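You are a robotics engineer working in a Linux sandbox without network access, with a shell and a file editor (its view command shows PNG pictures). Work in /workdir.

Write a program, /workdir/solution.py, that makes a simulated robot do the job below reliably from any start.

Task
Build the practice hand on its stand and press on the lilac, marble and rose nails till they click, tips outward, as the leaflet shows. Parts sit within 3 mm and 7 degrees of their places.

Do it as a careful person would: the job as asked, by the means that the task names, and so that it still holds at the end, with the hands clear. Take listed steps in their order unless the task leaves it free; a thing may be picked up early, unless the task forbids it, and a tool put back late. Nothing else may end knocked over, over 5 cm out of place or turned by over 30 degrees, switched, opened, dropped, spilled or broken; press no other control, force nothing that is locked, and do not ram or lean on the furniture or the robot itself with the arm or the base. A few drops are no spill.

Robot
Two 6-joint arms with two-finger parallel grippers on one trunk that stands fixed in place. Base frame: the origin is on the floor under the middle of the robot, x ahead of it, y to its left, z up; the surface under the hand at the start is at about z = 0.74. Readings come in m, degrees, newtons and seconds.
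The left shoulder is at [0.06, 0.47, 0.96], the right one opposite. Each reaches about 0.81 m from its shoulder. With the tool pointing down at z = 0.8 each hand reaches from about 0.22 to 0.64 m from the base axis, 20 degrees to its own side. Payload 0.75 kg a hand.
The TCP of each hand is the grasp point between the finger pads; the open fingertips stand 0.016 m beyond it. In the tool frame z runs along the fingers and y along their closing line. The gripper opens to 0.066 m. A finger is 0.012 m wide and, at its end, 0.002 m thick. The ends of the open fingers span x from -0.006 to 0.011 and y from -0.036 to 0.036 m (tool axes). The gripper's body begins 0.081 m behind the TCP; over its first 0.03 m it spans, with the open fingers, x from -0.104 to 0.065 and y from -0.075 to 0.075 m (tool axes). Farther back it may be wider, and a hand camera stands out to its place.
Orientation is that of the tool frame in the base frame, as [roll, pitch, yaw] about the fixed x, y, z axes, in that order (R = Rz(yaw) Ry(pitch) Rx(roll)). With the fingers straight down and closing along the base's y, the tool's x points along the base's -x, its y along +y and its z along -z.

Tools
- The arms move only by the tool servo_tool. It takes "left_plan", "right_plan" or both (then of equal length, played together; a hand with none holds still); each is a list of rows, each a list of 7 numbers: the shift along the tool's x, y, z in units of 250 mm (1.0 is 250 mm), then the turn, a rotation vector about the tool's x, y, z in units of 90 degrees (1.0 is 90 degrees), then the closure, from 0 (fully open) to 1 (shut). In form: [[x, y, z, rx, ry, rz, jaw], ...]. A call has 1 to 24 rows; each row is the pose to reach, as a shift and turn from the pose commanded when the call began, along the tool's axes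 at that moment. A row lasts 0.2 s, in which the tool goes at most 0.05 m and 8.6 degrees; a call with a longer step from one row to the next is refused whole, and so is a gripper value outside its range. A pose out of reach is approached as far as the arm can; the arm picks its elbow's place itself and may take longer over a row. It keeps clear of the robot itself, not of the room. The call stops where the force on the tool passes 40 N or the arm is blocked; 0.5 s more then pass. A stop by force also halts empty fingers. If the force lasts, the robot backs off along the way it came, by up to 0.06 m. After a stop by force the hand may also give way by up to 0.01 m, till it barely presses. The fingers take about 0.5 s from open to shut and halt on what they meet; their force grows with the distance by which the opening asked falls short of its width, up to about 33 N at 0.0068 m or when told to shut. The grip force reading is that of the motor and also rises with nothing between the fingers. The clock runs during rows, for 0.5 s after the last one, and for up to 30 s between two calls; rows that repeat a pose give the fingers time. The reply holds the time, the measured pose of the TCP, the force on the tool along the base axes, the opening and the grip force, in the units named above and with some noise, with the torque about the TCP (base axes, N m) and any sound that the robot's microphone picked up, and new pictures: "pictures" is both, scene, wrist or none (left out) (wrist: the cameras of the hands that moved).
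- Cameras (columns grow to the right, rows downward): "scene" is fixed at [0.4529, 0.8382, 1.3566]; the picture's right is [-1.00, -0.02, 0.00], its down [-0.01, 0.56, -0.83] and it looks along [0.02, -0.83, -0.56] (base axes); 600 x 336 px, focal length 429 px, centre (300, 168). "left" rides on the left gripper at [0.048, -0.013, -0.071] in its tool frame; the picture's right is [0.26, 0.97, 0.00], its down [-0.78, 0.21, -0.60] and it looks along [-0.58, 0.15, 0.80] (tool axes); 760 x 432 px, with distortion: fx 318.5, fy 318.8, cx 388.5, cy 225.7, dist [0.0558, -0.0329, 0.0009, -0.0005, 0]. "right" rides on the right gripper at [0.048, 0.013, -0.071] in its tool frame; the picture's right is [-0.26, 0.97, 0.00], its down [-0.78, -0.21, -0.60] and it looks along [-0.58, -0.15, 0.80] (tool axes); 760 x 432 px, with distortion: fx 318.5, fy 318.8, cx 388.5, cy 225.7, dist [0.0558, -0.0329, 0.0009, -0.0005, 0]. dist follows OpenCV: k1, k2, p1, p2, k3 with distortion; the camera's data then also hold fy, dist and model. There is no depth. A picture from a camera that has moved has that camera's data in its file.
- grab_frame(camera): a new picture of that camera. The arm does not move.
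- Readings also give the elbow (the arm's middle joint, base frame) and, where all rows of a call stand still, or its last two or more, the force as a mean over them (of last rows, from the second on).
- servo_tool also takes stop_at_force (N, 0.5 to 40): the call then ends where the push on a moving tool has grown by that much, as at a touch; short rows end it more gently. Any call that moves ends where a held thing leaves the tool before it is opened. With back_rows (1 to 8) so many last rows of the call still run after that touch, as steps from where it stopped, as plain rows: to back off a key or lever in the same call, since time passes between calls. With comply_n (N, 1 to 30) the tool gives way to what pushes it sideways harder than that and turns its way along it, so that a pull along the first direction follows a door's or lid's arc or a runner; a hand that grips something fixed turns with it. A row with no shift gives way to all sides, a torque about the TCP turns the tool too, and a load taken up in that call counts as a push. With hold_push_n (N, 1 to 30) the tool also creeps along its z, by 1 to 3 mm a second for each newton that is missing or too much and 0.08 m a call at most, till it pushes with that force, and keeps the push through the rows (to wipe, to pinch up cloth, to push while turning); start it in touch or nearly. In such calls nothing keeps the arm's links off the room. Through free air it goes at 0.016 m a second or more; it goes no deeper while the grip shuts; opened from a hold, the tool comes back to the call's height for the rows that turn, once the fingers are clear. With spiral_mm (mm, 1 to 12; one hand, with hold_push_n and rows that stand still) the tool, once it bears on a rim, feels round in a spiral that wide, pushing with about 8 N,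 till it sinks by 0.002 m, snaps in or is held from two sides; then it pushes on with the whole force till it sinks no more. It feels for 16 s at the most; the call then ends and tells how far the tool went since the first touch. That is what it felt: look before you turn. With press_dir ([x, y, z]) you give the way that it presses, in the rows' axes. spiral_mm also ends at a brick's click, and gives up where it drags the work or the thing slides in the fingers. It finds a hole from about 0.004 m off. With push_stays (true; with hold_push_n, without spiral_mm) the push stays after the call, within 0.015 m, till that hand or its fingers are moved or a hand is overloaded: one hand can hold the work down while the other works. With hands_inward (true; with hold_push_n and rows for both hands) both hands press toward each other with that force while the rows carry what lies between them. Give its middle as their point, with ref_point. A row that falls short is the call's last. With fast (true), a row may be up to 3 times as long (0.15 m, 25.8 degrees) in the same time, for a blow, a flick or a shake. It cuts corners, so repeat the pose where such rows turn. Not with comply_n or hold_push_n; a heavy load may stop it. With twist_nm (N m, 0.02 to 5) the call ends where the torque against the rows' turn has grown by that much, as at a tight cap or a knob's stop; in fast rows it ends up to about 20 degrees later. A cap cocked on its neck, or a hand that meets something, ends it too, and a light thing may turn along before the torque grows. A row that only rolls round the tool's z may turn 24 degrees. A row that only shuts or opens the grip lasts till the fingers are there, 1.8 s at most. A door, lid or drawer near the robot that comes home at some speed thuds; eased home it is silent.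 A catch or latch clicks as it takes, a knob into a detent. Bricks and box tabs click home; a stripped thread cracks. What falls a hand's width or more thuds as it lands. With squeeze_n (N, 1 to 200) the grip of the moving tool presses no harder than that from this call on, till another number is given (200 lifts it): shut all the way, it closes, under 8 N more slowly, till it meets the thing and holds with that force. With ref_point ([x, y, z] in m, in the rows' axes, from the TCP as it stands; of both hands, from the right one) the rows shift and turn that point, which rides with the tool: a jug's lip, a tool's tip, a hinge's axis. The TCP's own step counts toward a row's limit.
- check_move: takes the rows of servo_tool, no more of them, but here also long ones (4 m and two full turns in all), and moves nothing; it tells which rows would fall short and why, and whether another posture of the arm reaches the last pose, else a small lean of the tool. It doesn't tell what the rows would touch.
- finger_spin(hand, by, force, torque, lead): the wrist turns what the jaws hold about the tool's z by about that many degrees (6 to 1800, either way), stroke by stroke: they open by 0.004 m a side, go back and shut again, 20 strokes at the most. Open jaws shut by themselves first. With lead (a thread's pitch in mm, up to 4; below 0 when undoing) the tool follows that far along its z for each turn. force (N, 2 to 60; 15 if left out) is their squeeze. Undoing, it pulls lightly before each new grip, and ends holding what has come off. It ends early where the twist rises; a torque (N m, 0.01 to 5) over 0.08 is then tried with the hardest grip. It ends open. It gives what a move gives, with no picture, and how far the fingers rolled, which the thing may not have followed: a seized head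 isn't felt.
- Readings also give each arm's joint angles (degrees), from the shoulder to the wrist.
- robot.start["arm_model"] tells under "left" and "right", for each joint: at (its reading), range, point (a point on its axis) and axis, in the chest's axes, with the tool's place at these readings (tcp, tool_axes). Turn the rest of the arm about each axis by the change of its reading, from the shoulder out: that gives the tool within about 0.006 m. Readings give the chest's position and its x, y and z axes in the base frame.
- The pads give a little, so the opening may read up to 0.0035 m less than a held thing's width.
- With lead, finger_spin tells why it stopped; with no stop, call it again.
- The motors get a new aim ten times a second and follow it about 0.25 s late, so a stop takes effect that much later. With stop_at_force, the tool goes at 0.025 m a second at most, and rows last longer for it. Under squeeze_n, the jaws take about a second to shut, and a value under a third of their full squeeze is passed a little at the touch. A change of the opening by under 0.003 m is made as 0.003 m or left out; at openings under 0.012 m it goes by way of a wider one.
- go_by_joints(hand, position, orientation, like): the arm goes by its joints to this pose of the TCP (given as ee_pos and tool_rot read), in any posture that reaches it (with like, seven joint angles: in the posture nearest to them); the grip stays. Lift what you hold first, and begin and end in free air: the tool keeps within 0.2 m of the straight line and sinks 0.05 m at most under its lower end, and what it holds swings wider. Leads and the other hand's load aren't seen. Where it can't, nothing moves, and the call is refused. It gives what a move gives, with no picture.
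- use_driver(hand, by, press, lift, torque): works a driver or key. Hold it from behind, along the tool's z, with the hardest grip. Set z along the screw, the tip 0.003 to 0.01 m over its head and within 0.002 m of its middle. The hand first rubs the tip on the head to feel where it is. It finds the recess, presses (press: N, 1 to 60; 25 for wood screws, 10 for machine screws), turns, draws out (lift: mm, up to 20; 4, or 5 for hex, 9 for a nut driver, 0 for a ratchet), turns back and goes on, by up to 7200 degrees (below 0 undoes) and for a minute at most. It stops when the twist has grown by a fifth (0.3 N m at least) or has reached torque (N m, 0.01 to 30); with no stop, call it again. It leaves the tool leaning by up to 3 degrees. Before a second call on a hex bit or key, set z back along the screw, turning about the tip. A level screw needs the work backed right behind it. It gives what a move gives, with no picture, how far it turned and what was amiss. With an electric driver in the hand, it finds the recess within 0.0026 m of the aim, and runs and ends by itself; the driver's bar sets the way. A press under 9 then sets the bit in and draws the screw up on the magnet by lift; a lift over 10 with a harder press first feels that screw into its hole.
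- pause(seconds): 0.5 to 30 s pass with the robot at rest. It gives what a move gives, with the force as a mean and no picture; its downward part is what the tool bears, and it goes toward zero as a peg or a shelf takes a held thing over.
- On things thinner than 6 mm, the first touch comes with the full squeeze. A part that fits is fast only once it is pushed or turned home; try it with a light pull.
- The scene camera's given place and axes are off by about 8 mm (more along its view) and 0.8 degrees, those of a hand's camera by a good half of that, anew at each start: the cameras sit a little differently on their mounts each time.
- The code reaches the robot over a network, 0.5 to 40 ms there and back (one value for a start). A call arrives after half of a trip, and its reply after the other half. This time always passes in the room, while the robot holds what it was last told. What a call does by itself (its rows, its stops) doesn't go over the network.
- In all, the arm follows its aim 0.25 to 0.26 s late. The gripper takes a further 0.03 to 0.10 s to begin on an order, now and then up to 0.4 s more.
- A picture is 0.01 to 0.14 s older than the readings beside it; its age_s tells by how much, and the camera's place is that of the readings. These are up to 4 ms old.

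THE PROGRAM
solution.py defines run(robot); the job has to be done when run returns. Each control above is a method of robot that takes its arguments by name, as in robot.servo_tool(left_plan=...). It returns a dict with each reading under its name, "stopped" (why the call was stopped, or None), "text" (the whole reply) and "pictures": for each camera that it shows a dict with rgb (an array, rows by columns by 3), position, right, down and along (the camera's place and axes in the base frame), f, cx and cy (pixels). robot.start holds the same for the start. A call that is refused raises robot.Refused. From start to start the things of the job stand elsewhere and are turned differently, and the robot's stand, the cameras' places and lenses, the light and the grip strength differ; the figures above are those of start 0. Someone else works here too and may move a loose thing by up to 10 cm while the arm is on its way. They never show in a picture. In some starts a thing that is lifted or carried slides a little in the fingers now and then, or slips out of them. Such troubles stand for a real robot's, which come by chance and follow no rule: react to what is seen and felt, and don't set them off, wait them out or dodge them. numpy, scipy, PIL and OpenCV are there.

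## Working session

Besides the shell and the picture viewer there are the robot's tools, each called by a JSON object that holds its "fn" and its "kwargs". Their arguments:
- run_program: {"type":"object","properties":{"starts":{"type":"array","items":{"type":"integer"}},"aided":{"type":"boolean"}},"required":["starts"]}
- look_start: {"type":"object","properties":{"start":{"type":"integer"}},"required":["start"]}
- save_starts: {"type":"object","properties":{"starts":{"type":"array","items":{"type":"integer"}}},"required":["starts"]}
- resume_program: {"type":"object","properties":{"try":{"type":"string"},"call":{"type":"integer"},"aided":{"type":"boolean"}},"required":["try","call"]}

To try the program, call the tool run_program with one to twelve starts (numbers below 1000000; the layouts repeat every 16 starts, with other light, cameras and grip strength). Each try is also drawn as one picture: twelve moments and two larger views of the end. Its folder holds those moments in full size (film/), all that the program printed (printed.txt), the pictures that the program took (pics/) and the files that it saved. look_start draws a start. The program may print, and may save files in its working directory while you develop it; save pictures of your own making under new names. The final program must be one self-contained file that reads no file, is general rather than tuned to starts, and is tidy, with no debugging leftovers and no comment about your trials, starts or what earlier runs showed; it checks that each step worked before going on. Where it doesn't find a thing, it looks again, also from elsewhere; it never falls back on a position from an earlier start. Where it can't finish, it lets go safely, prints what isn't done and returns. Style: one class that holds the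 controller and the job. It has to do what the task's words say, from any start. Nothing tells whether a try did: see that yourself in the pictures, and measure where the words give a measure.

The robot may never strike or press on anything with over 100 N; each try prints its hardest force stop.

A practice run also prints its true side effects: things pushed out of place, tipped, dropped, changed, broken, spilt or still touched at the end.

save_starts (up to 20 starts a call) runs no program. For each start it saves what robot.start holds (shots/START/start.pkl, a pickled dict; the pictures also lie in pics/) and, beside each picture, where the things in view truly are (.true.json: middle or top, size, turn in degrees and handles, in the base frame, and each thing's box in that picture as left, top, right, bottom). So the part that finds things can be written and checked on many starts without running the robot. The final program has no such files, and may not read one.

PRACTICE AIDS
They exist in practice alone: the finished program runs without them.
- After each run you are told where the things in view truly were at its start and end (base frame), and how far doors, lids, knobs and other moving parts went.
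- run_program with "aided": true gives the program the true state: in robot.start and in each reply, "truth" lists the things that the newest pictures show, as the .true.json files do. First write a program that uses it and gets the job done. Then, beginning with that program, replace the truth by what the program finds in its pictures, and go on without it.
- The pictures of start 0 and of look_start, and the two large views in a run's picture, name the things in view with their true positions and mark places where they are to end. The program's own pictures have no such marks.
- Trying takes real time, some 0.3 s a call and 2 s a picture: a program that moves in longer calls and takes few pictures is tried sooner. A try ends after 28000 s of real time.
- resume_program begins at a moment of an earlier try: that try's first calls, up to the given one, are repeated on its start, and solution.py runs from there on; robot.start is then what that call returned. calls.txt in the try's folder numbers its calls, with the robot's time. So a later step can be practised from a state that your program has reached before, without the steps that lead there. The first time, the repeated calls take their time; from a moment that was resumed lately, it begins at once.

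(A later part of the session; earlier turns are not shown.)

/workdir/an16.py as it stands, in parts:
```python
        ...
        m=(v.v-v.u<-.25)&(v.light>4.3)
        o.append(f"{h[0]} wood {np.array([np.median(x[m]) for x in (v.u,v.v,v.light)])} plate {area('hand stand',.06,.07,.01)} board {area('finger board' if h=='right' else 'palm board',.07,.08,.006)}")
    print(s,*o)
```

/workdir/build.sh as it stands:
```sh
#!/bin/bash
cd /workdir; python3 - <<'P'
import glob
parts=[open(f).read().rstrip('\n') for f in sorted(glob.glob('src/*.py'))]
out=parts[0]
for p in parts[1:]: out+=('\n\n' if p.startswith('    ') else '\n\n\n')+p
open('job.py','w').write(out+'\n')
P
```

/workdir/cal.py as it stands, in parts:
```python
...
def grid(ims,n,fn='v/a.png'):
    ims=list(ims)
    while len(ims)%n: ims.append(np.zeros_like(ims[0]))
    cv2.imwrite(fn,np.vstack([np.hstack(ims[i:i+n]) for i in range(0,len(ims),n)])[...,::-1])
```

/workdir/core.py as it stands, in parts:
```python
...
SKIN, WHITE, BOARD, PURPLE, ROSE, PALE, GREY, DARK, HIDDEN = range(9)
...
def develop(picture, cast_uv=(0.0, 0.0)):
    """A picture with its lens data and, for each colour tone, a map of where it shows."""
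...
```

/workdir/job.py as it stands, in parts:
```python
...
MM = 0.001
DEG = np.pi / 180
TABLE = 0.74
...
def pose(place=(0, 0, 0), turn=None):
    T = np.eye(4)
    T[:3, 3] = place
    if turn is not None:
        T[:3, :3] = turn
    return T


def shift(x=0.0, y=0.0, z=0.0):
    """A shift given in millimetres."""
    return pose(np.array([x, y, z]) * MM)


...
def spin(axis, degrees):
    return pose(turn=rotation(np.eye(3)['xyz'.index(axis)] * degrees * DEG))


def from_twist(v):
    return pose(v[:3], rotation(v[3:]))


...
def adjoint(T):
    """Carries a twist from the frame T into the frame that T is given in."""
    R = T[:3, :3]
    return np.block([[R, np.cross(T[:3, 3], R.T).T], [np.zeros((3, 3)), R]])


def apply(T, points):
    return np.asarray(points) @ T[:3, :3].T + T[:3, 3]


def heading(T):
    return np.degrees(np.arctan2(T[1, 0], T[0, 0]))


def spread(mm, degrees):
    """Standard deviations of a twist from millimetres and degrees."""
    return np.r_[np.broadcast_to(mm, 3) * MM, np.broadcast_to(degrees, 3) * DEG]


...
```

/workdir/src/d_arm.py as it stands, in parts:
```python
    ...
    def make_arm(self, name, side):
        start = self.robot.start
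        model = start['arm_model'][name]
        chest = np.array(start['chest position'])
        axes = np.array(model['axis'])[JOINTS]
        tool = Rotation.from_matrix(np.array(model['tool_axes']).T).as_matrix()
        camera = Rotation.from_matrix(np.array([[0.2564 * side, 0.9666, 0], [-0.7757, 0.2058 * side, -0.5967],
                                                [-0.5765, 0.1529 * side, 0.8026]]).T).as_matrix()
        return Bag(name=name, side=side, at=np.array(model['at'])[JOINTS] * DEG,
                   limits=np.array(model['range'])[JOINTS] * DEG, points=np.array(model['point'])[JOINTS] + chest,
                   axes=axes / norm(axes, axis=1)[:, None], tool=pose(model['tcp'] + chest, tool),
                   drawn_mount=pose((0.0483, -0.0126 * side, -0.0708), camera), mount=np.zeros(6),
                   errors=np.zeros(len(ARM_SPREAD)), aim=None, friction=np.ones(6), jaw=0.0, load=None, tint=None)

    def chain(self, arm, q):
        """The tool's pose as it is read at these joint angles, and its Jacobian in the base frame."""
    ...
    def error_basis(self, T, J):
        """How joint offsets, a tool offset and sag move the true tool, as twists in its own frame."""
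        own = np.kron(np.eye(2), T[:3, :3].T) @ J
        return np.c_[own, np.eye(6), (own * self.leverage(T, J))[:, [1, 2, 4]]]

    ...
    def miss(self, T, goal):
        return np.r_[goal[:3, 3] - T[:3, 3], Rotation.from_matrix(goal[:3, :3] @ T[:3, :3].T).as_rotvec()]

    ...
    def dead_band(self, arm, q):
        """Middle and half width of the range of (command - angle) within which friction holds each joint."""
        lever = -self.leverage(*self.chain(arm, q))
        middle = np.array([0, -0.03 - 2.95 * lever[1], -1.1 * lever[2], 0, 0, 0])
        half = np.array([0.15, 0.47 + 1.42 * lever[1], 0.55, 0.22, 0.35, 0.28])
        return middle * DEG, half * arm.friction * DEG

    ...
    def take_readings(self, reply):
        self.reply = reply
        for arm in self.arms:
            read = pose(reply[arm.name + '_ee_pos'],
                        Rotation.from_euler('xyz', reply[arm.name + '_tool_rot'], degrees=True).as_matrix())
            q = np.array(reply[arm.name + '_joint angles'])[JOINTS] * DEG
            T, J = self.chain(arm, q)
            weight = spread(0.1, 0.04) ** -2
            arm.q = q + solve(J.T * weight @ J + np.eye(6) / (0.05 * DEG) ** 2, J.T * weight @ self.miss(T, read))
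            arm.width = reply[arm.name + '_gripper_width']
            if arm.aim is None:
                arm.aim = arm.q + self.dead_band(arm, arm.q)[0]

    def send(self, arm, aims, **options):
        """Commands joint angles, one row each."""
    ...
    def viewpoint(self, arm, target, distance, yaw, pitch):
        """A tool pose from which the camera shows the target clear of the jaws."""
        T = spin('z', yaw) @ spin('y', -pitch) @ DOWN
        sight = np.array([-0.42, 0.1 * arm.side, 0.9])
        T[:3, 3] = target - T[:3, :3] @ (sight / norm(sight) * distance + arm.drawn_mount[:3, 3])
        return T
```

View /workdir/v/a.png

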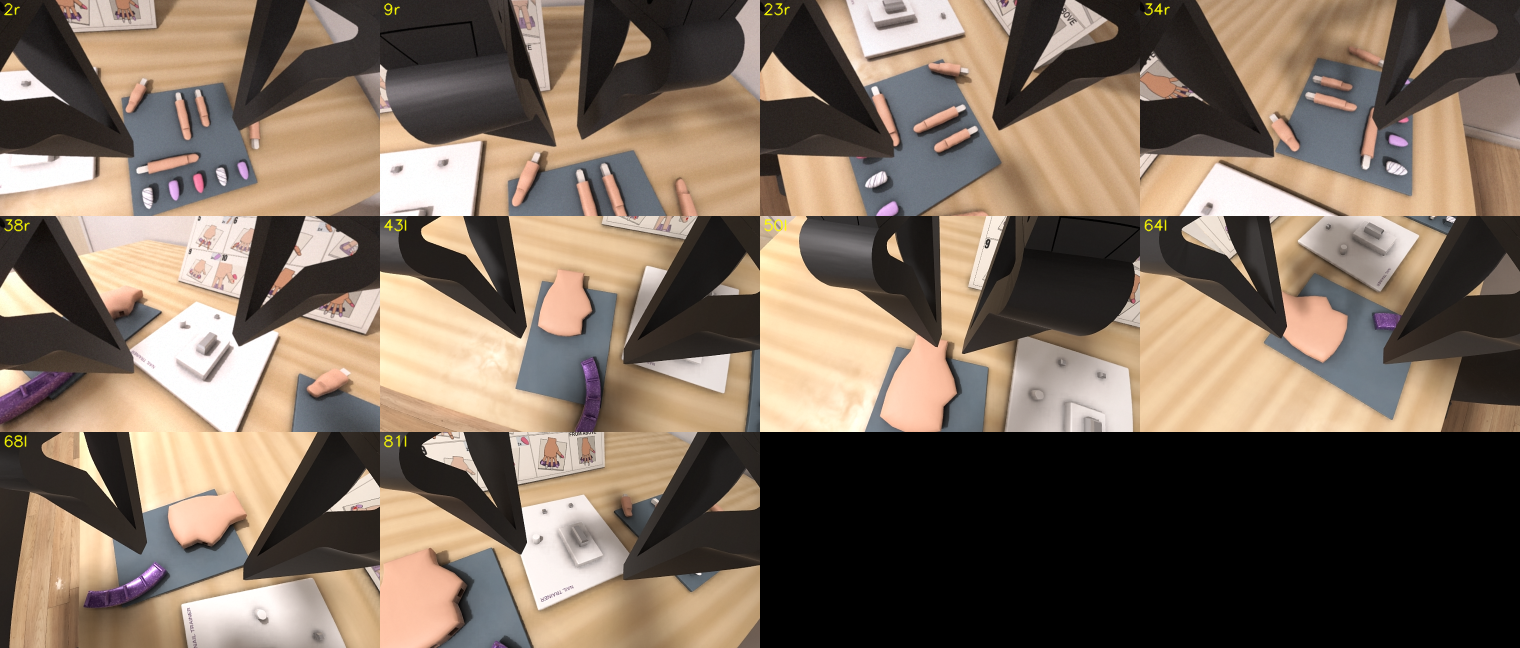

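```bash
cd /workdir; cat > an17.py <<'E'
from fitdev import *
import sys
def tint(pics):
    U=[]
    for p in pics:
        v=c.develop(p);m=(v.v-v.u<-.25)&(v.light>4.3)&(p['rgb'].max(2)<245)&(v.u+.72*v.v<.11);U.append(np.c_[v.u[m],v.v[m]])
    return np.median(np.vstack(U),0)-[.19,-.235]
ims=[]
for f,idx in (('runs/009_start28',(2,43,50,68)),('runs/009_start18',None)):
    L=pickle.load(open(f+'/log.pkl','rb'))[:-1]
    I=[i for i,l in enumerate(L) if i and l[2].get('pictures')]
    for i in idx or (I[0],I[5]):
        h,p=list(L[i][2]['pictures'].items())[0];t=tint([L[0][2]['pictures'][h]]);v=c.develop(p,t);print(t)
        im=sum(v.maps[k][...,None]*np.array(col) for k,col in ((SKIN,(255,140,0)),(WHITE,(255,255,255)),(BOARD,(0,70,120)),(PURPLE,(150,0,255)),(ROSE,(255,0,60))))
        ims+=[cv2.resize(x[::-1,::-1],None,fx=.5,fy=.5,interpolation=cv2.INTER_AREA) for x in (p['rgb'],np.clip(im,0,255).astype(np.uint8))]
grid(ims,4)
L=pickle.load(open('runs/009_start28/log.pkl','rb'))
p=L[50][2]['pictures']['left']['rgb'][::-1,::-1];print(p[350,330],p[280,335],p[400,300],p[330,100],p[400,30],p[260,200])
p=L[43][2]['pictures']['left']['rgb'][::-1,::-1];print(p[190,370],p[130,380],p[280,200],p[270,150],p[100,330])
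E
python3 an17.py
```

```text
[ 0.0058 -0.0091]
[-0.0164 -0.0125]
[-0.0164 -0.0125]
[-0.0164 -0.0125]
[-0.0222 -0.0001]
[-0.0034  0.0222]
[255 201 173] [255 196 167] [254 208 180] [251 215 175] [253 217 175] [255 228 187]
[247 191 163] [244 186 156] [254 232 200] [251 220 182] [236 197 154]
```

View /workdir/v/a.png

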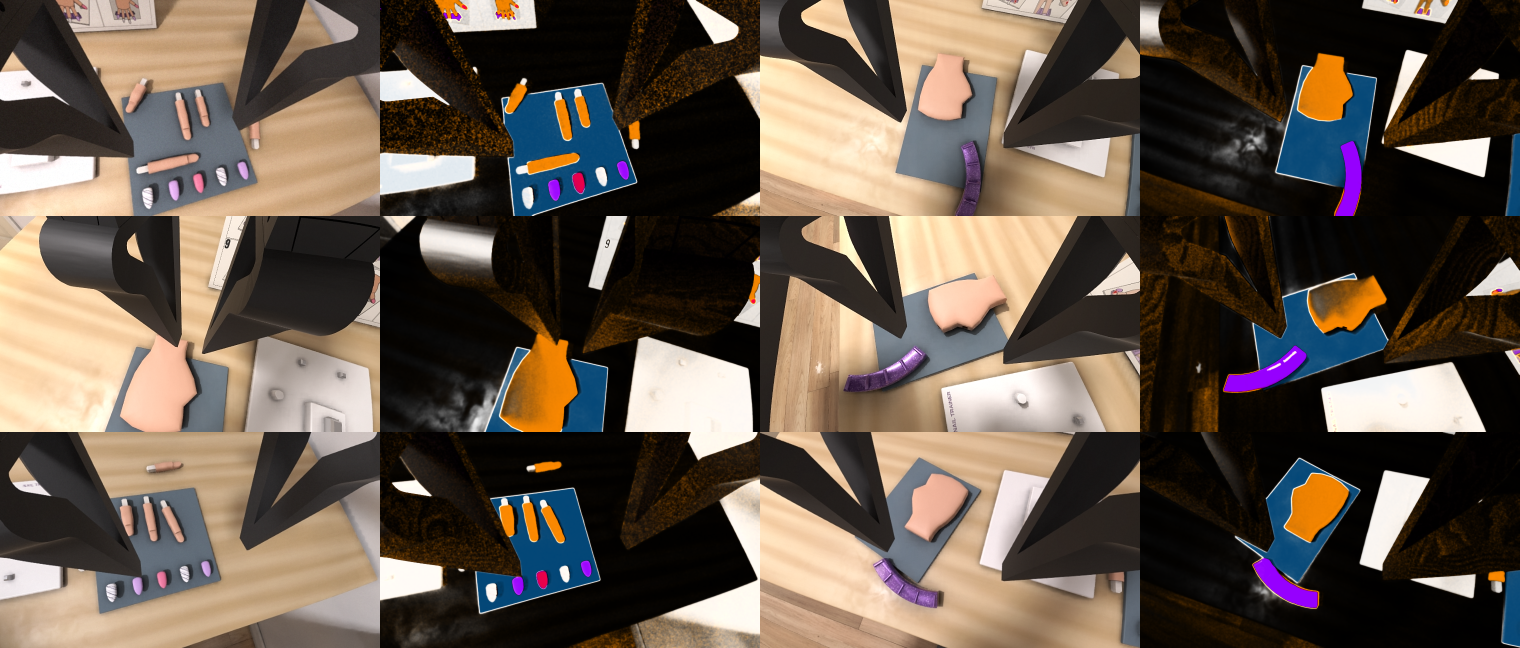

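```bash
cd /workdir; cat > src/b1_shapes.py <<'E'
# ---------------------------------------------------------------- shapes (mm)

SKIN, WHITE, BOARD, PURPLE, ROSE, PALE, GREY, DARK, HIDDEN = range(9)


def shape(*solids):
    """A body made of convex solids, each given as (corner points, tone)."""
    planes, first, edges, normals, owner, corners = [], [], [], [], [], []
    for k, (points, _) in enumerate(solids):
        points = np.asarray(points, float)
        hull = ConvexHull(points)
        faces, face = np.unique(hull.equations.round(5), axis=0, return_inverse=True)
        face = face.ravel()
        for a, (triangle, others) in enumerate(zip(hull.simplices, hull.neighbors)):
            for j, b in enumerate(others):
                if a < b and face[a] != face[b]:
                    edges.append(points[np.delete(triangle, j)] * MM)
                    normals.append(faces[[face[a], face[b]], :3])
                    owner.append(k)
        first.append(sum(map(len, planes)))
        planes.append(faces * [1, 1, 1, MM])
        corners.append(points[hull.vertices] * MM)
    points = np.vstack(corners)
    centre = (points.min(0) + points.max(0)) / 2
    return Bag(planes=np.vstack(planes), first=np.array(first), edges=np.array(edges), normals=np.array(normals),
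               owner=np.array(owner), corners=corners, middles=np.array([c.mean(0) for c in corners]),
               tones=np.array([tone for _, tone in solids]), points=points, centre=centre,
               radius=norm(points - centre, axis=1).max())


def box(x, y, z):
    return np.array(list(product(x, y, z)), float)


def prism(outline, *heights):
    return np.array([(x, y, z) for x, y in outline for z in heights], float)


def peg(x, y, half_x, half_y, low, high, chamfer):
    return np.vstack([box((-half_x, half_x), (-half_y, half_y), (low, high - chamfer)),
                      box((chamfer - half_x, half_x - chamfer), (chamfer - half_y, half_y - chamfer), (high,))]) + (x, y, 0)


def slab(half_x, half_y, height, tone):
    """A plate of which only the top's far edges serve as outline, as its sides may be lit or dark."""
    return [(box((-half_x, half_x), (-half_y, half_y), (height - 0.1, height)), tone),
            (box((-half_x, half_x), (-half_y, half_y), (0, height - 0.1)), HIDDEN)]


def stand_shape():
    post = [(58 + 6.5 * np.cos(a), -7 + 6.5 * np.sin(a)) for a in np.arange(8) * np.pi / 4]
    return shape(*slab(90, 100, 9.3, WHITE), (box((-35, 15), (-13, 65), (9.3, 24)), WHITE), (prism(post, 9.3, 27), WHITE),
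                 (peg(-10, 22, 8, 19, 24, 38, 2.3), GREY), *[(peg(x, -70, 4, 4, 9.3, 17.5, 1.5), GREY) for x in (-40, 20)])


def cradle_shape():
    def arc(radii, angles):
        return [(r * np.sin(a * DEG), 120 - r * np.cos(a * DEG)) for r in radii for a in angles]

    joints = np.linspace(-29.45, 29.45, 9)
    return shape(*[(prism(arc((114.2, 137.7), joints[k:k + 2]), 0.9, 17.2), PURPLE) for k in range(8)],
                 *[(prism(arc((116, 136), (a - 0.7, a + 0.7)), 16, 20), PURPLE) for a in (-27.8, -14, 0, 14, 27.8)])


def palm_shape():
    rim = np.array([(-26.45, 65.85), (27.65, 65.33), (27.16, 48.7), (29.16, 35.3), (47.25, 9.5), (55, -8.7),
                    (40.06, -27.9), (41.95, -55.8), (22.3, -63.3), (0, -66.07), (-21.3, -63.3), (-41.6, -55.5),
                    (-43.36, -27.7), (-41.4, -0.6), (-35.7, 20.15), (-28.4, 35.4), (-26.2, 49.2)])
    pieces = [0, 1, 2, 16], [16, 2, 3, 15], [3, *range(6, 16)], [3, 4, 5, 6, 13]
    return shape(*[(np.vstack([prism(rim[k] * 0.88, 0), prism(rim[k], 4.2, 19.45), prism(rim[k] * 0.86, 24.1)]), SKIN)
                   for k in pieces])


def finger_shape(length, half_width, half_height, taper):
    """A finger along -y from the shoulder of its peg, nail bed up."""
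    angles = (np.arange(16) + 0.5) * np.pi / 8
    radius = (np.abs(np.cos(angles)) ** 3 + np.abs(np.sin(angles)) ** 3) ** (-1 / 3)

    def ring(y, width, height, z=0.0):
        return np.c_[width * radius * np.cos(angles), np.full(16, y), z + height * radius * np.sin(angles)]

    tip = half_width * taper - 0.4
    body = [ring(0, half_width, half_height), ring(-0.4 * length, half_width, half_height),
            ring(20 - length, half_width * taper, half_height * taper)]
    end = [ring(21 - length, tip, 5.15, -1.65), ring(9 - length, tip, 4.9, -1.4),
           ring(3.5 - length, tip * 0.77, 4, -0.5), ring(-length, tip * 0.2, 0.8, 2.7)]
    return shape((np.vstack(body), SKIN), (np.vstack(end), SKIN), (peg(0, 0, 4.5, 4.5, 0, 16.5, 2.4)[:, [0, 2, 1]], PALE))


def nail_shape(tone):
    half = (4.57, 13.5), (7.06, 10.5), (7.0, 0), (5.92, -6), (3.93, -10.3), (1, -13.5)
    rim = np.array([(side * x, y) for side in (1, -1) for x, y in half])
    back = rim[rim[:, 1] > -9]
    return shape((np.vstack([prism(rim, 0), prism(back, 3), prism(back * (0.4, 0.9) + (0, 0.5), 5.6)]), tone))


def jaw_shape(side, tone, margin):
    """A jaw with its inner face at y = 0."""
    blade = np.array([(8, 0, 16), (-1.9, 0, 16), (8, 1.75, 16), (-1.9, 1.75, 16),
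                      (19, 5.6, -42), (19.7, 26.8, -42), (-22.6, 5.6, -42), (-22.6, 13, -42)])
    blade += margin * np.array([(1, -1, 1), (-1, -1, 1), (1, 1, 1), (-1, 1, 1), (1, -1, 0), (1, 1, 0), (-1, -1, 0), (-1, 1, 0)])
    root = [(15.5 + 13 * np.cos(a * DEG), y, 13 * np.sin(a * DEG) - 51.3) for a in range(-40, 101, 20) for y in (4.5, 33)]
    root += [(-22, 4.5, -40), (-33, 5, -68), (-33, 33, -68)]
    return shape((blade * (1, side, 1), tone), (np.array(root) * (1, side, 1), HIDDEN))


JAWS = {side: jaw_shape(side, DARK, 0) for side in (1, -1)}
JAW_COVERS = {side: jaw_shape(side, HIDDEN, 0.6) for side in (1, -1)}


def cast(body, origin, rays):
    """Depth (in ray lengths) and tone of the first solid that each ray meets."""
    depth, tone = np.full(len(rays), np.inf), np.full(len(rays), -1)
    near = np.flatnonzero(norm(np.cross(rays, body.centre - origin), axis=1) < body.radius * norm(rays, axis=1))
    if len(near):
        slope = rays[near].astype(np.float32) @ body.planes[:, :3].T.astype(np.float32)
        slope[slope == 0] = 1e-12
        t = (-(body.planes[:, :3] @ origin + body.planes[:, 3])).astype(np.float32) / slope
        enter = np.maximum.reduceat(np.where(slope < 0, t, -np.inf), body.first, axis=1)
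        leave = np.minimum.reduceat(np.where(slope > 0, t, np.inf), body.first, axis=1)
        enter[(enter > leave) | (leave < 0)] = np.inf
        depth[near], tone[near] = enter.min(1), body.tones[enter.argmin(1)]
    return depth, tone


def first_met(scene, rays):
    """Depth and tone of what rays from the camera meet in a scene of (body, pose in the camera frame)."""
    depth, tone = np.full(len(rays), np.inf), np.full(len(rays), -1)
    for body, T in scene:
        back = inv(T)
        t, met = cast(body, back[:3, 3], rays @ back[:3, :3].T)
        tone = np.where(t < depth, met, tone)
        depth = np.minimum(t, depth)
    return depth, tone
E
cat > src/b2_pictures.py <<'E'
# ---------------------------------------------------------------- pictures

def project(view, points):
    """Pixels of points given in the camera frame; points out of sight fall far outside."""
    z = np.maximum(points[..., 2], 1e-4)
    x, y = points[..., 0] / z, points[..., 1] / z
    near = x * x + y * y < 2.5
    r = np.minimum(x * x + y * y, 2.5)
    k1, k2, p1, p2 = view.dist[:4]
    gain = 1 + k1 * r + k2 * r * r
    u = x * gain + near * (2 * p1 * x * y + p2 * (r + 2 * x * x))
    v = y * gain + near * (2 * p2 * x * y + p1 * (r + 2 * y * y))
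    return np.stack([u, v], -1) * view.focal + view.centre


def sample(image, pixels):
    pixels = np.clip(pixels, -99, 9999).astype(np.float32)
    return cv2.remap(image, pixels[..., 0], pixels[..., 1], cv2.INTER_LINEAR, borderMode=cv2.BORDER_REPLICATE)


def in_frame(view, pixels, margin=3):
    return np.all((pixels > margin) & (pixels < np.array(view.rgb.shape[1::-1]) - 1 - margin), axis=-1)


def colours(rgb):
    """Logarithmic brightness, red against green and blue against green."""
    log = np.log(cv2.GaussianBlur(rgb.astype(np.float32), (0, 0), 1.0) + 8)
    return log.mean(2), log[..., 0] - log[..., 1], log[..., 2] - log[..., 1]


def camera_tint(rgb):
    """The camera's colour cast, judged by the wooden table top."""
    light, u, v = colours(rgb)
    wood = (u - v > 0.25) & (u + v < 0.05) & (light > 4.3) & (rgb.max(2) < 245)
    if wood.mean() < 0.03:
        return 0.0, 0.0
    return np.clip([np.median(u[wood]) - 0.19, np.median(v[wood]) + 0.235], -0.08, 0.08).tolist()


def develop(picture, tint):
    """A picture with its lens data and, for each tone, a map of where it shows."""
    light, u, v = colours(picture['rgb'])
    u, v = u - tint[0], v - tint[1]
    neutral = expit((v + 0.10) / 0.025) * expit((0.15 - u) / 0.025) * expit((0.07 - v + u) / 0.025)
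    maps = {
        SKIN: expit((u + 1.05 * v - 0.02) / 0.02) * expit((u - 0.14) / 0.02) * expit(-v / 0.03) * expit((light - 3.7) / 0.12),
        WHITE: neutral * expit((light - 4.45) / 0.12),
        BOARD: expit((v - u - 0.07) / 0.03) * expit((0.03 - u) / 0.02),
        PURPLE: expit((u + v - 0.26) / 0.06) * expit((v - 0.5 * u - 0.02) / 0.04) * expit((u - 0.06) / 0.03),
        ROSE: expit((u + v - 0.42) / 0.06) * expit((0.5 * u - v) / 0.04),
        PALE: neutral * expit((light - 4.3) / 0.12),
    }
    return Bag(rgb=cv2.GaussianBlur(picture['rgb'].astype(np.float32), (0, 0), 0.7), maps=maps,
               focal=np.array([picture['f'], picture.get('fy', picture['f'])]),
               centre=np.array([picture['cx'], picture['cy']]), dist=np.asarray(picture.get('dist', np.zeros(5))))


def outline(view, body, T, scene, gap=3.0):
    """Visible outline points of a body at T in the camera frame, and how a twist of it moves them in the picture."""
    eye = inv(T)[:3, 3]
    facing = np.einsum('efk,ek->ef', body.normals, eye - body.edges[:, 0]) > 0
    rim = (facing[:, 0] != facing[:, 1]) & (body.tones[body.owner] != HIDDEN)
    ends, owner = body.edges[rim], body.owner[rim]
    seen = apply(T, ends)
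    length = norm(np.diff(seen[..., :2] / np.maximum(seen[..., 2:], 0.03), axis=1)[:, 0], axis=1) * view.focal[0]
    total = np.r_[0, np.cumsum(np.minimum(length, 1500))]
    at = np.arange(gap / 2, total[-1], gap)
    e = np.searchsorted(total, at, side='right') - 1
    along = ends[e, 1] - ends[e, 0]
    points = ends[e, 0] + along * ((at - total[e]) / np.diff(total)[e])[:, None]
    out = np.cross(along, points - eye)
    out *= (np.sign(np.sum(out * (points - body.middles[owner[e]]), 1)) / norm(out, axis=1))[:, None]
    rays, tone = apply(T, points + 0.25 * MM * out), body.tones[owner[e]]
    pixels = project(view, apply(T, points))
    keep = np.isinf(first_met([(body, T)], rays)[0])
    whole = max(keep.sum(), 1)
    depth, behind = first_met(scene, rays)
    keep = in_frame(view, pixels) & (rays[:, 2] > 0.02) & (behind != tone) & (behind != HIDDEN) & \
        ((depth - 1) * norm(rays, axis=1) > -1.5 * MM)
    points, along, rays, pixels, tone = (a[keep] for a in (points, along, rays, pixels, tone))
    moves = np.stack([project(view, apply(T, points + 1e-6 * axis)) - pixels for axis in np.eye(3)], 2) / 1e-6
    tangent = np.einsum('nik,nk->ni', moves, along)
    normal = tangent[:, ::-1] * [1, -1] / np.maximum(norm(tangent, axis=1), 1e-9)[:, None]
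    normal *= np.sign(np.sum(normal * (project(view, rays) - pixels), 1))[:, None]
    slope = np.einsum('nik,ni->nk', moves, normal)
    return Bag(points=points, pixels=pixels, normal=normal, tone=tone, shown=len(points) / whole,
               J=np.c_[slope, np.cross(points, slope)])


def find_edges(view, rim, reach):
    """For each outline point the edges met along its normal: offsets in pixels and how well each fits its tone."""
    steps = np.arange(-reach - 4, reach + 5)
    line = rim.pixels[:, None] + steps[None, :, None] * rim.normal[:, None]
    side = rim.normal[:, None, ::-1] * [1.3, -1.3]
    rgb = (sample(view.rgb, line - side) + sample(view.rgb, line) + sample(view.rgb, line + side)) / 3
    n = len(steps)

    def window(a, start):
        return sum(a[:, 4 + k:n - 4 + k] for k in range(start, start + 3)) / 3

    fit = np.zeros((len(line), n - 8))
    light = np.log(rgb.mean(2) + 8)
    darker = window(light, 1) - window(light, -3)
    for tone in np.unique(rim.tone):
        rows = rim.tone == tone
        if tone in view.maps:
            member = sample(view.maps[tone], line[rows])
            inside = (window(member, -4) + window(member, -3)) / 2
            outside = (window(member, 1) + window(member, 2)) / 2
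            fit[rows] = np.clip(1.4 * (inside - outside), 0, 1) ** 2
        else:
            fit[rows] = np.clip(darker[rows] / (0.15 if tone == GREY else 0.5), 0, 1) ** 2
    slope = norm(rgb[:, 2:] - rgb[:, :-2], axis=2)
    before, peak, after = slope[:, 2:-4], slope[:, 3:-3], slope[:, 4:-2]
    offset = steps[4:-4] + np.clip(0.5 * (before - after) / np.minimum(before - 2 * peak + after, -1e-6), -0.5, 0.5)
    strongest = cv2.dilate(peak, np.ones((1, 7), np.uint8))
    fit *= (peak >= before) & (peak > after) & in_frame(view, line[:, 4:-4], 2)
    return offset, fit * (peak / np.maximum(strongest, 1e-6)) ** 2 * peak / (peak + 8)


def nearest_edge(offset, fit, expected, width):
    """The offset of the edge near where it is expected, and a weight from 0 to 1 for there being one."""
    weight = fit * np.exp(-0.5 * ((offset - expected[:, None]) / width) ** 2)
    total = weight.sum(1)
    return (weight * offset).sum(1) / np.maximum(total, 1e-9), total / (total + 0.12)


def align(view, bodies, covers, doubt):
    """Fits (body, pose) pairs, whose twists have the joint covariance doubt, to the edges in a picture."""
    count = len(bodies)
    twists, reach = np.zeros((count, 6)), None
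    for _ in range(6):
        placed = [(body, T @ from_twist(twist)) for (body, T), twist in zip(bodies, twists)]
        rims = [outline(view, body, T, placed + covers) for body, T in placed]
        if reach is None:
            blocks = [doubt[6 * k:6 * k + 6, 6 * k:6 * k + 6] for k in range(count)]
            reach = np.array([np.sqrt(np.max(np.sum(rim.J @ block * rim.J, 1), initial=0)) for rim, block in zip(rims, blocks)])
            reach = np.clip(2 * reach + 2, 5, 40)
        edges = [find_edges(view, rim, int(far)) if len(rim.J) else None for rim, far in zip(rims, reach)]
        start = twists.copy()
        for share in (0.5, 0.35, 0.25, 0.18):
            H, pull, hits = np.zeros((6 * count, 6 * count)), np.zeros((count, 6)), np.zeros(count)
            for k, rim in enumerate(rims):
                if edges[k]:
                    width = max(reach[k] * share, 0.9)
                    offset, weight = nearest_edge(*edges[k], rim.J @ (twists[k] - start[k]), width)
                    weighted = rim.J.T * weight / (2 * width) ** 2
                    H[6 * k:6 * k + 6, 6 * k:6 * k + 6] = weighted @ rim.J
                    pull[k], hits[k] = weighted @ (offset + rim.J @ start[k]), weight.mean()
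            twists = (doubt @ solve(np.eye(6 * count) + H @ doubt, pull.ravel())).reshape(-1, 6)
        if reach.max() <= 4:
            break
        reach = np.maximum(reach * 0.5, 4)
    return Bag(twists=twists, H=H, pull=pull.ravel(), hits=hits, rims=rims)


def stencil(body, tone, yaw, grid, cells):
    """A body seen from above on a grid: +1 where it has the tone, and as much below 0 in a band around that."""
    mask = np.zeros((2 * cells + 1,) * 2, np.uint8)
    for corners in (c for c, own in zip(body.corners, body.tones) if own == tone):
        hull = cv2.convexHull((apply(spin('z', yaw), corners - body.centre)[:, :2] / grid + cells).astype(np.float32))
        cv2.fillConvexPoly(mask, np.round(hull * 8).astype(np.int32), 1, shift=3)
    mask = cv2.erode(mask, np.ones((2, 2), np.uint8)) if mask.sum() > 60 else mask
    band = cv2.dilate(mask, np.ones((9, 9), np.uint8)) - cv2.dilate(mask, np.ones((3, 3), np.uint8))
    return (mask / mask.sum() - band / band.sum()).astype(np.float32)


def candidates(view, camera, scene, kind, most):
    """Poses on the table at which a picture looks like a thing of this kind, leaving out what the scene explains."""
    body, grid = kind.body, kind.grid * MM
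    height = TABLE + kind.lies[0] * MM
    xs, ys = np.arange(0.2, 0.78, grid), np.arange(-0.52, 0.52, grid)
    rays = apply(inv(camera), np.stack(np.broadcast_arrays(xs[None], ys[:, None], height + body.centre[2]), -1))
    pixels = project(view, rays)
    free = in_frame(view, pixels) & (norm(rays, axis=2) < 0.5)
    depth, met = first_met(scene, rays[free])
    free[free] = depth > 0.995
    layers = [(tone, share, ((sample(view.maps[tone], pixels) - 0.5) * free).astype(np.float32)) for tone, share in kind.tones]
    rows, columns = np.nonzero(cv2.blur(layers[0][2], (5, 5)) > 0.25)
    if not len(rows):
        return []
    cells = int(body.radius / grid) + 5
    y0, x0 = max(rows.min() - cells, 0), max(columns.min() - cells, 0)
    window = np.s_[y0:rows.max() + cells, x0:columns.max() + cells]
    yaws = np.arange(0, 360, kind.yaw_step)
    scores = np.array([sum(share * cv2.filter2D(layer[window], -1, stencil(body, tone, yaw, grid, cells),
                                                borderType=cv2.BORDER_CONSTANT) for tone, share, layer in layers) for yaw in yaws])
    best, found = scores.max(0), []
    while len(found) < most and best.max() > kind.likeness:
        row, column = np.unravel_index(best.argmax(), best.shape)
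        T = pose((xs[x0 + column], ys[y0 + row], height)) @ spin('z', yaws[scores[:, row, column].argmax()])
        found.append(T @ pose(-body.centre * (1, 1, 0)))
        cv2.circle(best, (int(column), int(row)), int(0.7 * body.radius / grid), 0, -1)
    return found
E
cat > src/b3_kinds.py <<'E'
# ---------------------------------------------------------------- the things

def kind_of(name, body, tones, grid, yaw_step, likeness, lies, doubt, variants=(), **more):
    """lies: height of the origin over the table (mm), first the likeliest; variants: poses that look much alike."""
    about = pose(body.centre)
    return Bag(name=name, body=body, tones=tones, grid=grid, yaw_step=yaw_step, likeness=likeness, lies=lies, doubt=doubt,
               variants=[about @ turn @ inv(about) for turn in variants], **more)


def finger_kind(name, length, half_width, half_height, taper):
    return kind_of(name, finger_shape(length, half_width, half_height, taper), ((SKIN, 0.75), (PALE, 0.25)), 2, 6, 0.45,
                   half_height + np.array([3, 0, 6, 10]), spread((8, 8, 4), (6, 6, 6)),
                   [spin('y', roll) for roll in (90, -90, 180)], group='finger', length=length, width=2 * half_width)


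def nail_kind(name, tone):
    return kind_of(name, nail_shape(tone), ((tone, 1),), 1.5, 15, 0.55, np.array([18, 0, 6, 10]), spread((6, 6, 9), (4, 4, 12)),
                   [spin('z', 180)], group='nail', width=14.2)


FLAT = spread((12, 12, 0.2), (0.1, 0.1, 5))
STAND = kind_of('stand', stand_shape(), ((WHITE, 1),), 4, 5, 0.4, [0], FLAT, [spin('z', a) for a in (90, 180, 270)], group='stand')
FINGER_BOARD = kind_of('finger board', shape(*slab(105, 100, 6, BOARD)), ((BOARD, 1),), 4, 5, 0.4, [0], FLAT,
                       [spin('z', 90)], group='board')
PALM_BOARD = kind_of('palm board', shape(*slab(80, 110, 6, BOARD)), ((BOARD, 1),), 4, 5, 0.4, [0], FLAT,
                     [spin('z', 90)], group='board')
CRADLE = kind_of('cradle bar', cradle_shape(), ((PURPLE, 1),), 3, 5, 0.5, np.array([4, 0, 6, 10]), spread((8, 8, 4), (7, 5, 6)),
                 [spin('z', 180)], group='cradle', width=23.5)
PALM = kind_of('palm', palm_shape(), ((SKIN, 1),), 3, 6, 0.5, np.array([5, 0, 6, 10]), spread((8, 8, 3), (4, 4, 7)),
               group='palm', width=53.5)
LONG = finger_kind('long finger', 84.5, 8.27, 8.1, 0.91)
MEDIUM = finger_kind('medium finger', 74.5, 8.27, 8.1, 0.91)
SHORT = finger_kind('short finger', 58.5, 7.4, 8.0, 0.91)
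THUMB = finger_kind('thumb', 56.5, 9.84, 9.15, 0.80)
MARBLE, LILAC, ROSY = nail_kind('marble nail', PALE), nail_kind('lilac nail', PURPLE), nail_kind('rose nail', ROSE)
KINDS = STAND, FINGER_BOARD, PALM_BOARD, CRADLE, PALM, LONG, MEDIUM, MEDIUM, SHORT, THUMB, MARBLE, MARBLE, LILAC, LILAC, ROSY
E
cat > src/c_head.py <<'E'
# ---------------------------------------------------------------- the robot

JOINTS = [0, 1, 3, 4, 5, 6]
REACH = 0.590
JITTER = np.array([0.06, 0.14, 0.2, 0.17, 0.2, 0.15]) * DEG
WOBBLE = spread(0.5, 0.2)
ARM_SPREAD = np.r_[np.array([1, 1, 1, 2, 2, 4]) * DEG, spread(2, 0.5), 0.03, 0.03, 0.03, WOBBLE, spread(4, 0.5)]
MODEL_SPREAD = spread(0.15, 0.15)


class Setback(Exception):
    """A step did not work out and has to be begun again."""


class HandBuilder:
    def __init__(self, robot):
        self.robot = robot
        self.left, self.right = self.arms = self.make_arm('left', 1), self.make_arm('right', -1)
        self.things = [Bag(kind=kind, T=None, parent=None, misses=0) for kind in KINDS]
        self.stand = self.things[0]
        end = 0
        for item, size in [(arm, len(ARM_SPREAD)) for arm in self.arms] + [(thing, 6) for thing in self.things]:
            item.slots = np.arange(end, end + size)
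            end += size
        self.doubt = np.diag(np.r_[ARM_SPREAD, ARM_SPREAD, np.zeros(6 * len(KINDS))] ** 2)
        self.take_readings(robot.start)

E
python3 - <<'E'
s=open('/workdir/src/d_arm.py').read()
s=s.replace("""drawn_mount=pose((0.0483, -0.0126 * side, -0.0708), camera), mount=np.zeros(6),
                   errors=np.zeros(len(ARM_SPREAD)), aim=None, friction=np.ones(6), jaw=0.0, load=None, tint=None)""",
"""mount=pose((0.0483, -0.0126 * side, -0.0708), camera), errors=np.zeros(len(ARM_SPREAD)),
                   q=None, aim=None, jaw=0.0, load=None, tint=None)""")
s=s.replace("""How joint offsets, a tool offset and sag move the true tool, as twists in its own frame.""","How joint offsets, a tool offset, sag and local play move the true tool, as twists in its own frame.")
s=s.replace("[:, [1, 2, 4]]]","[:, [1, 2, 4]], np.eye(6), np.zeros((6, 6))]")
s=s.replace("arm.drawn_mount","arm.mount").replace("half * arm.friction * DEG","half * DEG").replace("[0.15, 0.47 + 1.42 * lever[1], 0.55, 0.22, 0.35, 0.28]","[0.13, 0.45 + 1.42 * lever[1], 0.45, 0.2, 0.25, 0.15]")
s=s.replace("""            arm.q = q + solve(J.T * weight @ J + np.eye(6) / (0.05 * DEG) ** 2, J.T * weight @ self.miss(T, read))
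""","""            q += solve(J.T * weight @ J + np.eye(6) / (0.05 * DEG) ** 2, J.T * weight @ self.miss(T, read))
            if arm.q is not None:
                self.forget_play(arm, np.exp(-norm(q - arm.q) / (40 * DEG)))
            arm.q = q
""")
open('/workdir/src/d_arm.py','w').write(s)
E
cat > src/e_see.py <<'E'
    # ------------------------------------------------------------ knowing where things are
    # One Kalman filter holds the errors of both arms and cameras and the pose of each thing in its parent's frame.

    def forget_play(self, arm, kept):
        """The local part of an arm's error changes as the arm moves."""
        slots = arm.slots[15:21]
        arm.errors[15:21] *= kept
        self.doubt[slots] *= kept
        self.doubt[:, slots] *= kept
        self.doubt[slots, slots] += (1 - kept ** 2) * WOBBLE ** 2

    def trace(self, item):
        """Pose of an arm's tool or of a thing, and how the filter's state twists it."""
        A = np.zeros((6, len(self.doubt)))
        if item is None:
            return np.eye(4), A
        if item is self.left or item is self.right:
            A[:, item.slots] = self.error_basis(*self.chain(item, item.q))
            return self.tool(item), A
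        T, A = self.trace(item.parent)
        A = adjoint(inv(item.T)) @ A
        A[:, item.slots] += np.eye(6)
        return T @ item.T, A

    def where(self, thing):
        return self.trace(thing)[0]

    def trace_camera(self, arm):
        T, A = self.trace(arm)
        mount = arm.mount @ from_twist(arm.errors[21:])
        A = adjoint(inv(mount)) @ A
        A[:, arm.slots[21:]] += np.eye(6)
        return T @ mount, A

    def correct(self, A, H, pull, noise):
        """Takes in evidence (information H, pull) about the twists A @ state, which also have their own noise."""
        gain = self.doubt @ A.T @ inv(np.eye(len(H)) + H @ (A @ self.doubt @ A.T + noise))
        step = gain @ pull
        self.doubt -= gain @ H @ A @ self.doubt
        self.doubt = (self.doubt + self.doubt.T) / 2
        for arm in self.arms:
            arm.errors += step[arm.slots]
        for thing in self.known():
            thing.T = thing.T @ from_twist(step[thing.slots])

    def known(self):
        return [thing for thing in self.things if thing.T is not None]

    def loosen(self, thing, deviations):
        """Allows for the thing having been moved."""
        about = adjoint(pose(thing.kind.body.centre))
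        self.doubt[np.ix_(thing.slots, thing.slots)] += about * deviations ** 2 @ about.T

    def declare(self, thing, T, deviations, parent=None):
        """Starts afresh on where a thing is."""
        thing.T, thing.parent, thing.misses = T, parent, 0
        self.doubt[thing.slots] = self.doubt[:, thing.slots] = 0
        self.loosen(thing, deviations)

    def hand_over(self, thing, parent):
        """From now on the thing moves with this parent."""
        (T, A), (base, B) = self.trace(thing), self.trace(parent)
        thing.T, thing.parent = inv(base) @ T, parent
        change = np.eye(len(self.doubt))
        change[thing.slots] = A - adjoint(inv(thing.T)) @ B
        self.doubt = change @ self.doubt @ change.T

    def rest(self, thing):
        """If a thing seems to lie flat on the table, a board, the stand or a post, takes that as exact."""
        T, A = self.trace(thing)
        A = (np.kron(np.eye(2), T[:3, :3]) @ A)[2:5]
        noise = np.diag([0.25 * MM, 0.5 * DEG, 0.5 * DEG]) ** 2
        doubt = A @ self.doubt @ A.T + noise
        tilt = np.cross(T[:3, 2], (0, 0, 1))[:2]
        gaps = [np.r_[TABLE + height * MM - T[2, 3], tilt] for height in thing.kind.lies]
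        odds = np.array([gap @ solve(doubt, gap) for gap in gaps])
        if T[2, 2] > 0.9 and odds.min() < 9 and np.sum(odds < odds.min() + 6) == 1:
            self.correct(A, inv(noise), solve(noise, gaps[odds.argmin()]), 0)

    # ------------------------------------------------------------ seeing

    def snap(self, arm):
        reply = self.send(arm, [arm.aim], pictures='wrist')
        picture = reply['pictures'].get(arm.name) or self.robot.grab_frame(camera=arm.name)['pictures'][arm.name]
        arm.tint = arm.tint or camera_tint(picture['rgb'])
        view = develop(picture, arm.tint)
        view.arm = arm
        return view

    def jaws_in(self, camera, shapes, arms):
        return [(shapes[side], inv(camera) @ self.tool(arm) @ shift(y=side * arm.width / 2 / MM))
                for arm in arms for side in (1, -1)]

    def scene(self, camera, things):
        """The jaws and these things in a camera's frame."""
        return self.jaws_in(camera, JAW_COVERS, self.arms) + [(thing.kind.body, inv(camera) @ self.where(thing)) for thing in things]

    def calibrate_camera(self, view):
        """Finds how the camera sits on its hand from the outline of the jaws."""
        arm = view.arm
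        camera, camera_A = self.trace_camera(arm)
        tool, tool_A = self.trace(arm)
        jaws = self.jaws_in(camera, JAWS, [arm])
        A = np.vstack([adjoint(inv(T)) @ (adjoint(inv(camera) @ tool) @ tool_A - camera_A) for _, T in jaws])
        noise = np.diag(np.tile(spread(0.05, 0.05), 2) ** 2)
        fit = align(view, jaws, [], A @ self.doubt @ A.T + noise)
        self.correct(A, fit.H, fit.pull, noise)

    def match(self, view, things, ignored=()):
        """Fits things to a picture, from where they are believed to be."""
        camera, camera_A = self.trace_camera(view.arm)
        traced = [self.trace(thing) for thing in things]
        bodies = [(thing.kind.body, inv(camera) @ T) for thing, (T, _) in zip(things, traced)]
        A = np.vstack([own - adjoint(inv(T)) @ camera_A for (_, own), (_, T) in zip(traced, bodies)])
        noise = np.diag(np.tile(MODEL_SPREAD, len(things)) ** 2)
        others = [thing for thing in self.known() if not any(thing is one for one in (*things, *ignored))]
        fit = align(view, bodies, self.scene(camera, others), A @ self.doubt @ A.T + noise)
        fit.evidence = A, fit.H, fit.pull, noise
        return fit

    def observe(self, view):
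        """Refines all that is known by a picture; notes for each thing whether it was there (None: not in view)."""
        camera = self.trace_camera(view.arm)[0]
        scene = self.scene(camera, self.known())
        things = []
        for thing, (body, T) in zip(self.known(), scene[4:]):
            thing.seen = None
            if len(outline(view, body, T, scene).J) >= 15:
                things.append(thing)
        while things:
            fit = self.match(view, things)
            for thing, hit, rim in zip(things, fit.hits, fit.rims):
                thing.hit, thing.shown, thing.seen = hit, rim.shown, hit > 0.4
            if all(thing.seen for thing in things):
                self.correct(*fit.evidence)
                break
            things = [thing for thing in things if thing.seen]

    def try_pose(self, view, thing, T):
        """How well a picture bears out a thing at about this pose."""
        self.declare(thing, T, thing.kind.doubt)
        fit = self.match(view, [thing])
        rim = fit.rims[0]
        score = fit.hits[0] if len(rim.J) > 15 else 0
        if thing.kind is STAND and score:
            marks = rim.tone == GREY
            found = nearest_edge(*find_edges(view, rim, 4), np.zeros(len(marks)), 2.0)[1][marks]
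            score = min(score, 0.2 + found.sum() / max(len(found), 20))
        thing.T = None
        return Bag(score=score, shown=rim.shown, T=T @ from_twist(fit.twists[0]), kind=thing.kind)

    def discover(self, view, groups):
        """Looks in a picture for things that have not been found."""
        for group in groups:
            camera = self.trace_camera(view.arm)[0]
            lost = [thing for thing in self.things if thing.T is None and thing.kind.group == group]
            scene = self.scene(camera, [thing for thing in self.known() if thing.kind.group not in ('stand', 'board')])
            trials = []
            for thing in {thing.kind.name: thing for thing in lost}.values():
                for T in candidates(view, camera, scene, thing.kind, 5 if group in ('finger', 'nail') else 2):
                    variants = [np.eye(4)] + (thing.kind.variants if group != 'finger' else [])
                    trials.append(max((self.try_pose(view, thing, T @ variant) for variant in variants), key=lambda trial: trial.score))
            taken = []
            for trial in sorted(trials, key=lambda trial: -trial.score):
                middle = apply(trial.T, trial.kind.body.centre)
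                if trial.score < 0.5 or any(norm(middle - other) < (0.1 if group == 'board' else 0.014) for other in taken):
                    continue
                taken.append(middle)
                thing = next((thing for thing in lost if thing.kind is trial.kind and thing.T is None), None)
                if thing and trial.shown > (0.9 if group in ('finger', 'nail') else 0.4):
                    self.declare(thing, trial.T, thing.kind.doubt)
                    self.correct(*self.match(view, [thing]).evidence)
                    thing.seen, thing.hit, thing.shown = True, trial.score, trial.shown
E
./build.sh
cat > dv.py <<'E'
"""Dev helpers on top of job.py"""
import sys,pickle,time,glob,json,re
sys.path.insert(0,'/workdir')
from job import *
import job
np.set_printoptions(precision=1,suppress=True,linewidth=170)
MD=np.array([1000]*3+[57.3]*3)
NAMES={'stand':'hand stand','cradle bar':'purple cradle bar','palm':'practice palm','long finger':'long practice finger','medium finger':'medium practice finger','short finger':'short practice finger','thumb':'practice thumb'}
def truth_of(s):
    T={}
    for f in glob.glob(f'/workdir/shots/{s%16}/pics/*.true.json'):
        for t in json.load(open(f))['things']: T[t['name']+str(t['centre'])]=t
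    return list(T.values())
def compare(b,truth):
    o=[]
    for t in b.things:
        if t.T is None: o.append(t.kind.name+' LOST');continue
        T=b.where(t);c=apply(T,t.kind.body.centre);c_=[x for x in truth if x['name']==NAMES.get(t.kind.name,t.kind.name)]
        if not c_: continue
        x=min(c_,key=lambda x:norm(c-x['centre']));d=(c-x['centre'])*1e3;per=180 if t.kind.group=='board' else 360
        o.append('%s %.0f,%.0f,%.0f|%.0f|t%.0f/%d'%(t.kind.name[:6],*d,(heading(T)-x['yaw']+per/2)%per-per/2,np.degrees(np.arccos(T[2,2])),x['tilt']))
    return '  '.join(o)
def overlay(b,view,sc=1,crop=None,gap=2.5,tag=''):
    cam=b.trace_camera(view.arm)[0];scene=b.scene(cam,b.known())
    im=np.clip(view.rgb,0,255).astype(np.uint8);x0,y0,x1,y1=crop or (0,0,760,432)
    im=cv2.warpAffine(im,np.array([[1/sc,0,x0+.5/sc-.5],[0,1/sc,y0+.5/sc-.5]]),(int((x1-x0)*sc),int((y1-y0)*sc)),flags=cv2.INTER_CUBIC|cv2.WARP_INVERSE_MAP)
    jaws=b.jaws_in(cam,JAWS,[view.arm])
    for k,(body,T) in enumerate(scene[4:]+jaws):
        n=len(scene)-4;r=outline(view,body,T,scene if k<n else jaws,gap/min(sc,1.5)*1.3)
        col=(0,255,255) if k>=n else (0,255,0) if getattr(b.known()[k],'seen',None) is not False else (255,0,0)
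        for q in np.round((r.pixels-[x0,y0]+.5)*sc-.5).astype(int):
            if 0<=q[0]<im.shape[1] and 0<=q[1]<im.shape[0]: im[q[1]:q[1]+1+(sc>2),q[0]:q[0]+1+(sc>2)]=col
    im=np.ascontiguousarray(im[::-1,::-1]);cv2.putText(im,tag,(3,12),0,.45,(255,255,0),1,cv2.LINE_AA);return im
def grid(ims,n,fn='/workdir/v/a.png'):
    ims=list(ims)
    while len(ims)%n: ims.append(np.zeros_like(ims[0]))
    cv2.imwrite(fn,np.vstack([np.hstack(ims[i:i+n]) for i in range(0,len(ims),n)])[...,::-1])
def hits(b): return ' '.join('%s:%.2f/%.1f'%(t.kind.name[:4],t.hit,t.shown) for t in b.known() if getattr(t,'seen',None) is not None)
E
cat > an18.py <<'E'
from dv import *
f=sys.argv[1];L=[l for l in pickle.load(open(f+'/log.pkl','rb')) if l[0]!='D'];tr=truth_of(int(f.split('start')[1]))
b=HandBuilder(Bag(start=L[0][2]));ims=[]
for i,(n,k,r) in enumerate(L):
    if i==0 or not r.get('pictures'): continue
    t=time.time();b.take_readings(r);h,p=list(r['pictures'].items())[0];arm=getattr(b,h);arm.tint=arm.tint or camera_tint(p['rgb']);v=develop(p,arm.tint);v.arm=arm
    b.calibrate_camera(v);b.observe(v);t1=time.time();b.discover(v,('palm','cradle','finger','nail','stand','board'))
    print(i,h[0],'%.1f %.1f'%(t1-t,time.time()-t1),hits(b));ims.append(overlay(b,v,.66))
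print(compare(b,tr))
for a in b.arms: print(np.degrees(a.errors[:6]),a.errors[6:12]*MD,a.errors[12:15]*57,a.errors[21:]*MD)
grid(ims[:9],3)
E
python3 an18.py runs/009_start28
```

```text
2 r 0.2 5.5 fing:0.70/0.8 long:0.84/1.0 medi:0.85/1.1 medi:0.66/1.0 shor:0.83/1.1 thum:0.79/1.1 marb:0.87/1.0 marb:0.87/1.0 lila:0.88/1.0 lila:0.85/1.0 rose:0.87/1.0
9 r 0.2 0.6 fing:0.70/0.3 medi:0.85/0.6 medi:0.79/0.2 shor:0.84/0.8 thum:0.83/1.1
23 r 0.2 0.9 fing:0.74/0.7 long:0.82/0.6 medi:0.86/1.0 shor:0.82/0.7 thum:0.70/1.1 marb:0.87/1.0 lila:0.88/0.6
34 r 0.2 0.7 fing:0.70/0.7 long:0.81/0.9 medi:0.86/1.1 shor:0.80/0.8 thum:0.85/1.0 marb:0.87/1.0 lila:0.86/1.0
38 r 0.2 1.2 stan:0.69/1.1 fing:0.00/0.1 thum:0.03/1.1
43 l 0.2 0.9 stan:0.74/0.3 palm:0.66/0.9 crad:0.83/0.8 palm:0.86/1.0
50 l 0.2 0.0 stan:0.74/0.6 palm:0.66/0.4 palm:0.87/0.8
64 l 0.2 0.0 stan:0.74/1.0 palm:0.69/0.6 crad:0.81/0.3 palm:0.87/0.7
68 l 0.3 0.0 stan:0.81/0.5 palm:0.57/0.6 crad:0.68/1.0 palm:0.77/1.0
81 l 0.3 0.0 stan:0.72/1.4 fing:0.06/0.3 palm:0.80/0.2 palm:0.73/0.5 thum:0.55/1.1
stand -2,-0,-1|0|t2/0  finger -6,6,-5|0|t3/0  palm b -3,-1,-5|1|t1/0  cradle -4,-3,-5|0|t1/0  palm -4,-0,-5|1|t0/0  long f -6,6,2|-0|t5/0  medium -6,6,-1|0|t3/0  medium -2,-38,-16|1|t8/0  short  -6,6,-2|0|t2/0  thumb -6,7,1|0|t3/0  marble -6,6,7|-1|t2/0  marble -7,6,-0|-0|t3/0  lilac  -7,5,-2|0|t1/0  lilac  -7,6,5|0|t1/0  rose n -7,6,2|-0|t0/0
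[-2.3 -0.4 -0.   5.5  2.4 -1.3] [-0.5  1.2  3.1  0.2 -0.   0. ] [ 0.3 -0.1 -0. ] [ 4.6  1.4 -6.  -0.3 -0.2 -0. ]
[ 0.8 -0.1  0.2 -1.9 -0.5 -0.6] [ 1.9 -0.2 -1.   0.3 -0.2 -0. ] [-0.5  0.2  0.1] [ 0.4  6.2 -3.1 -0.2  0.1 -0.1]
```

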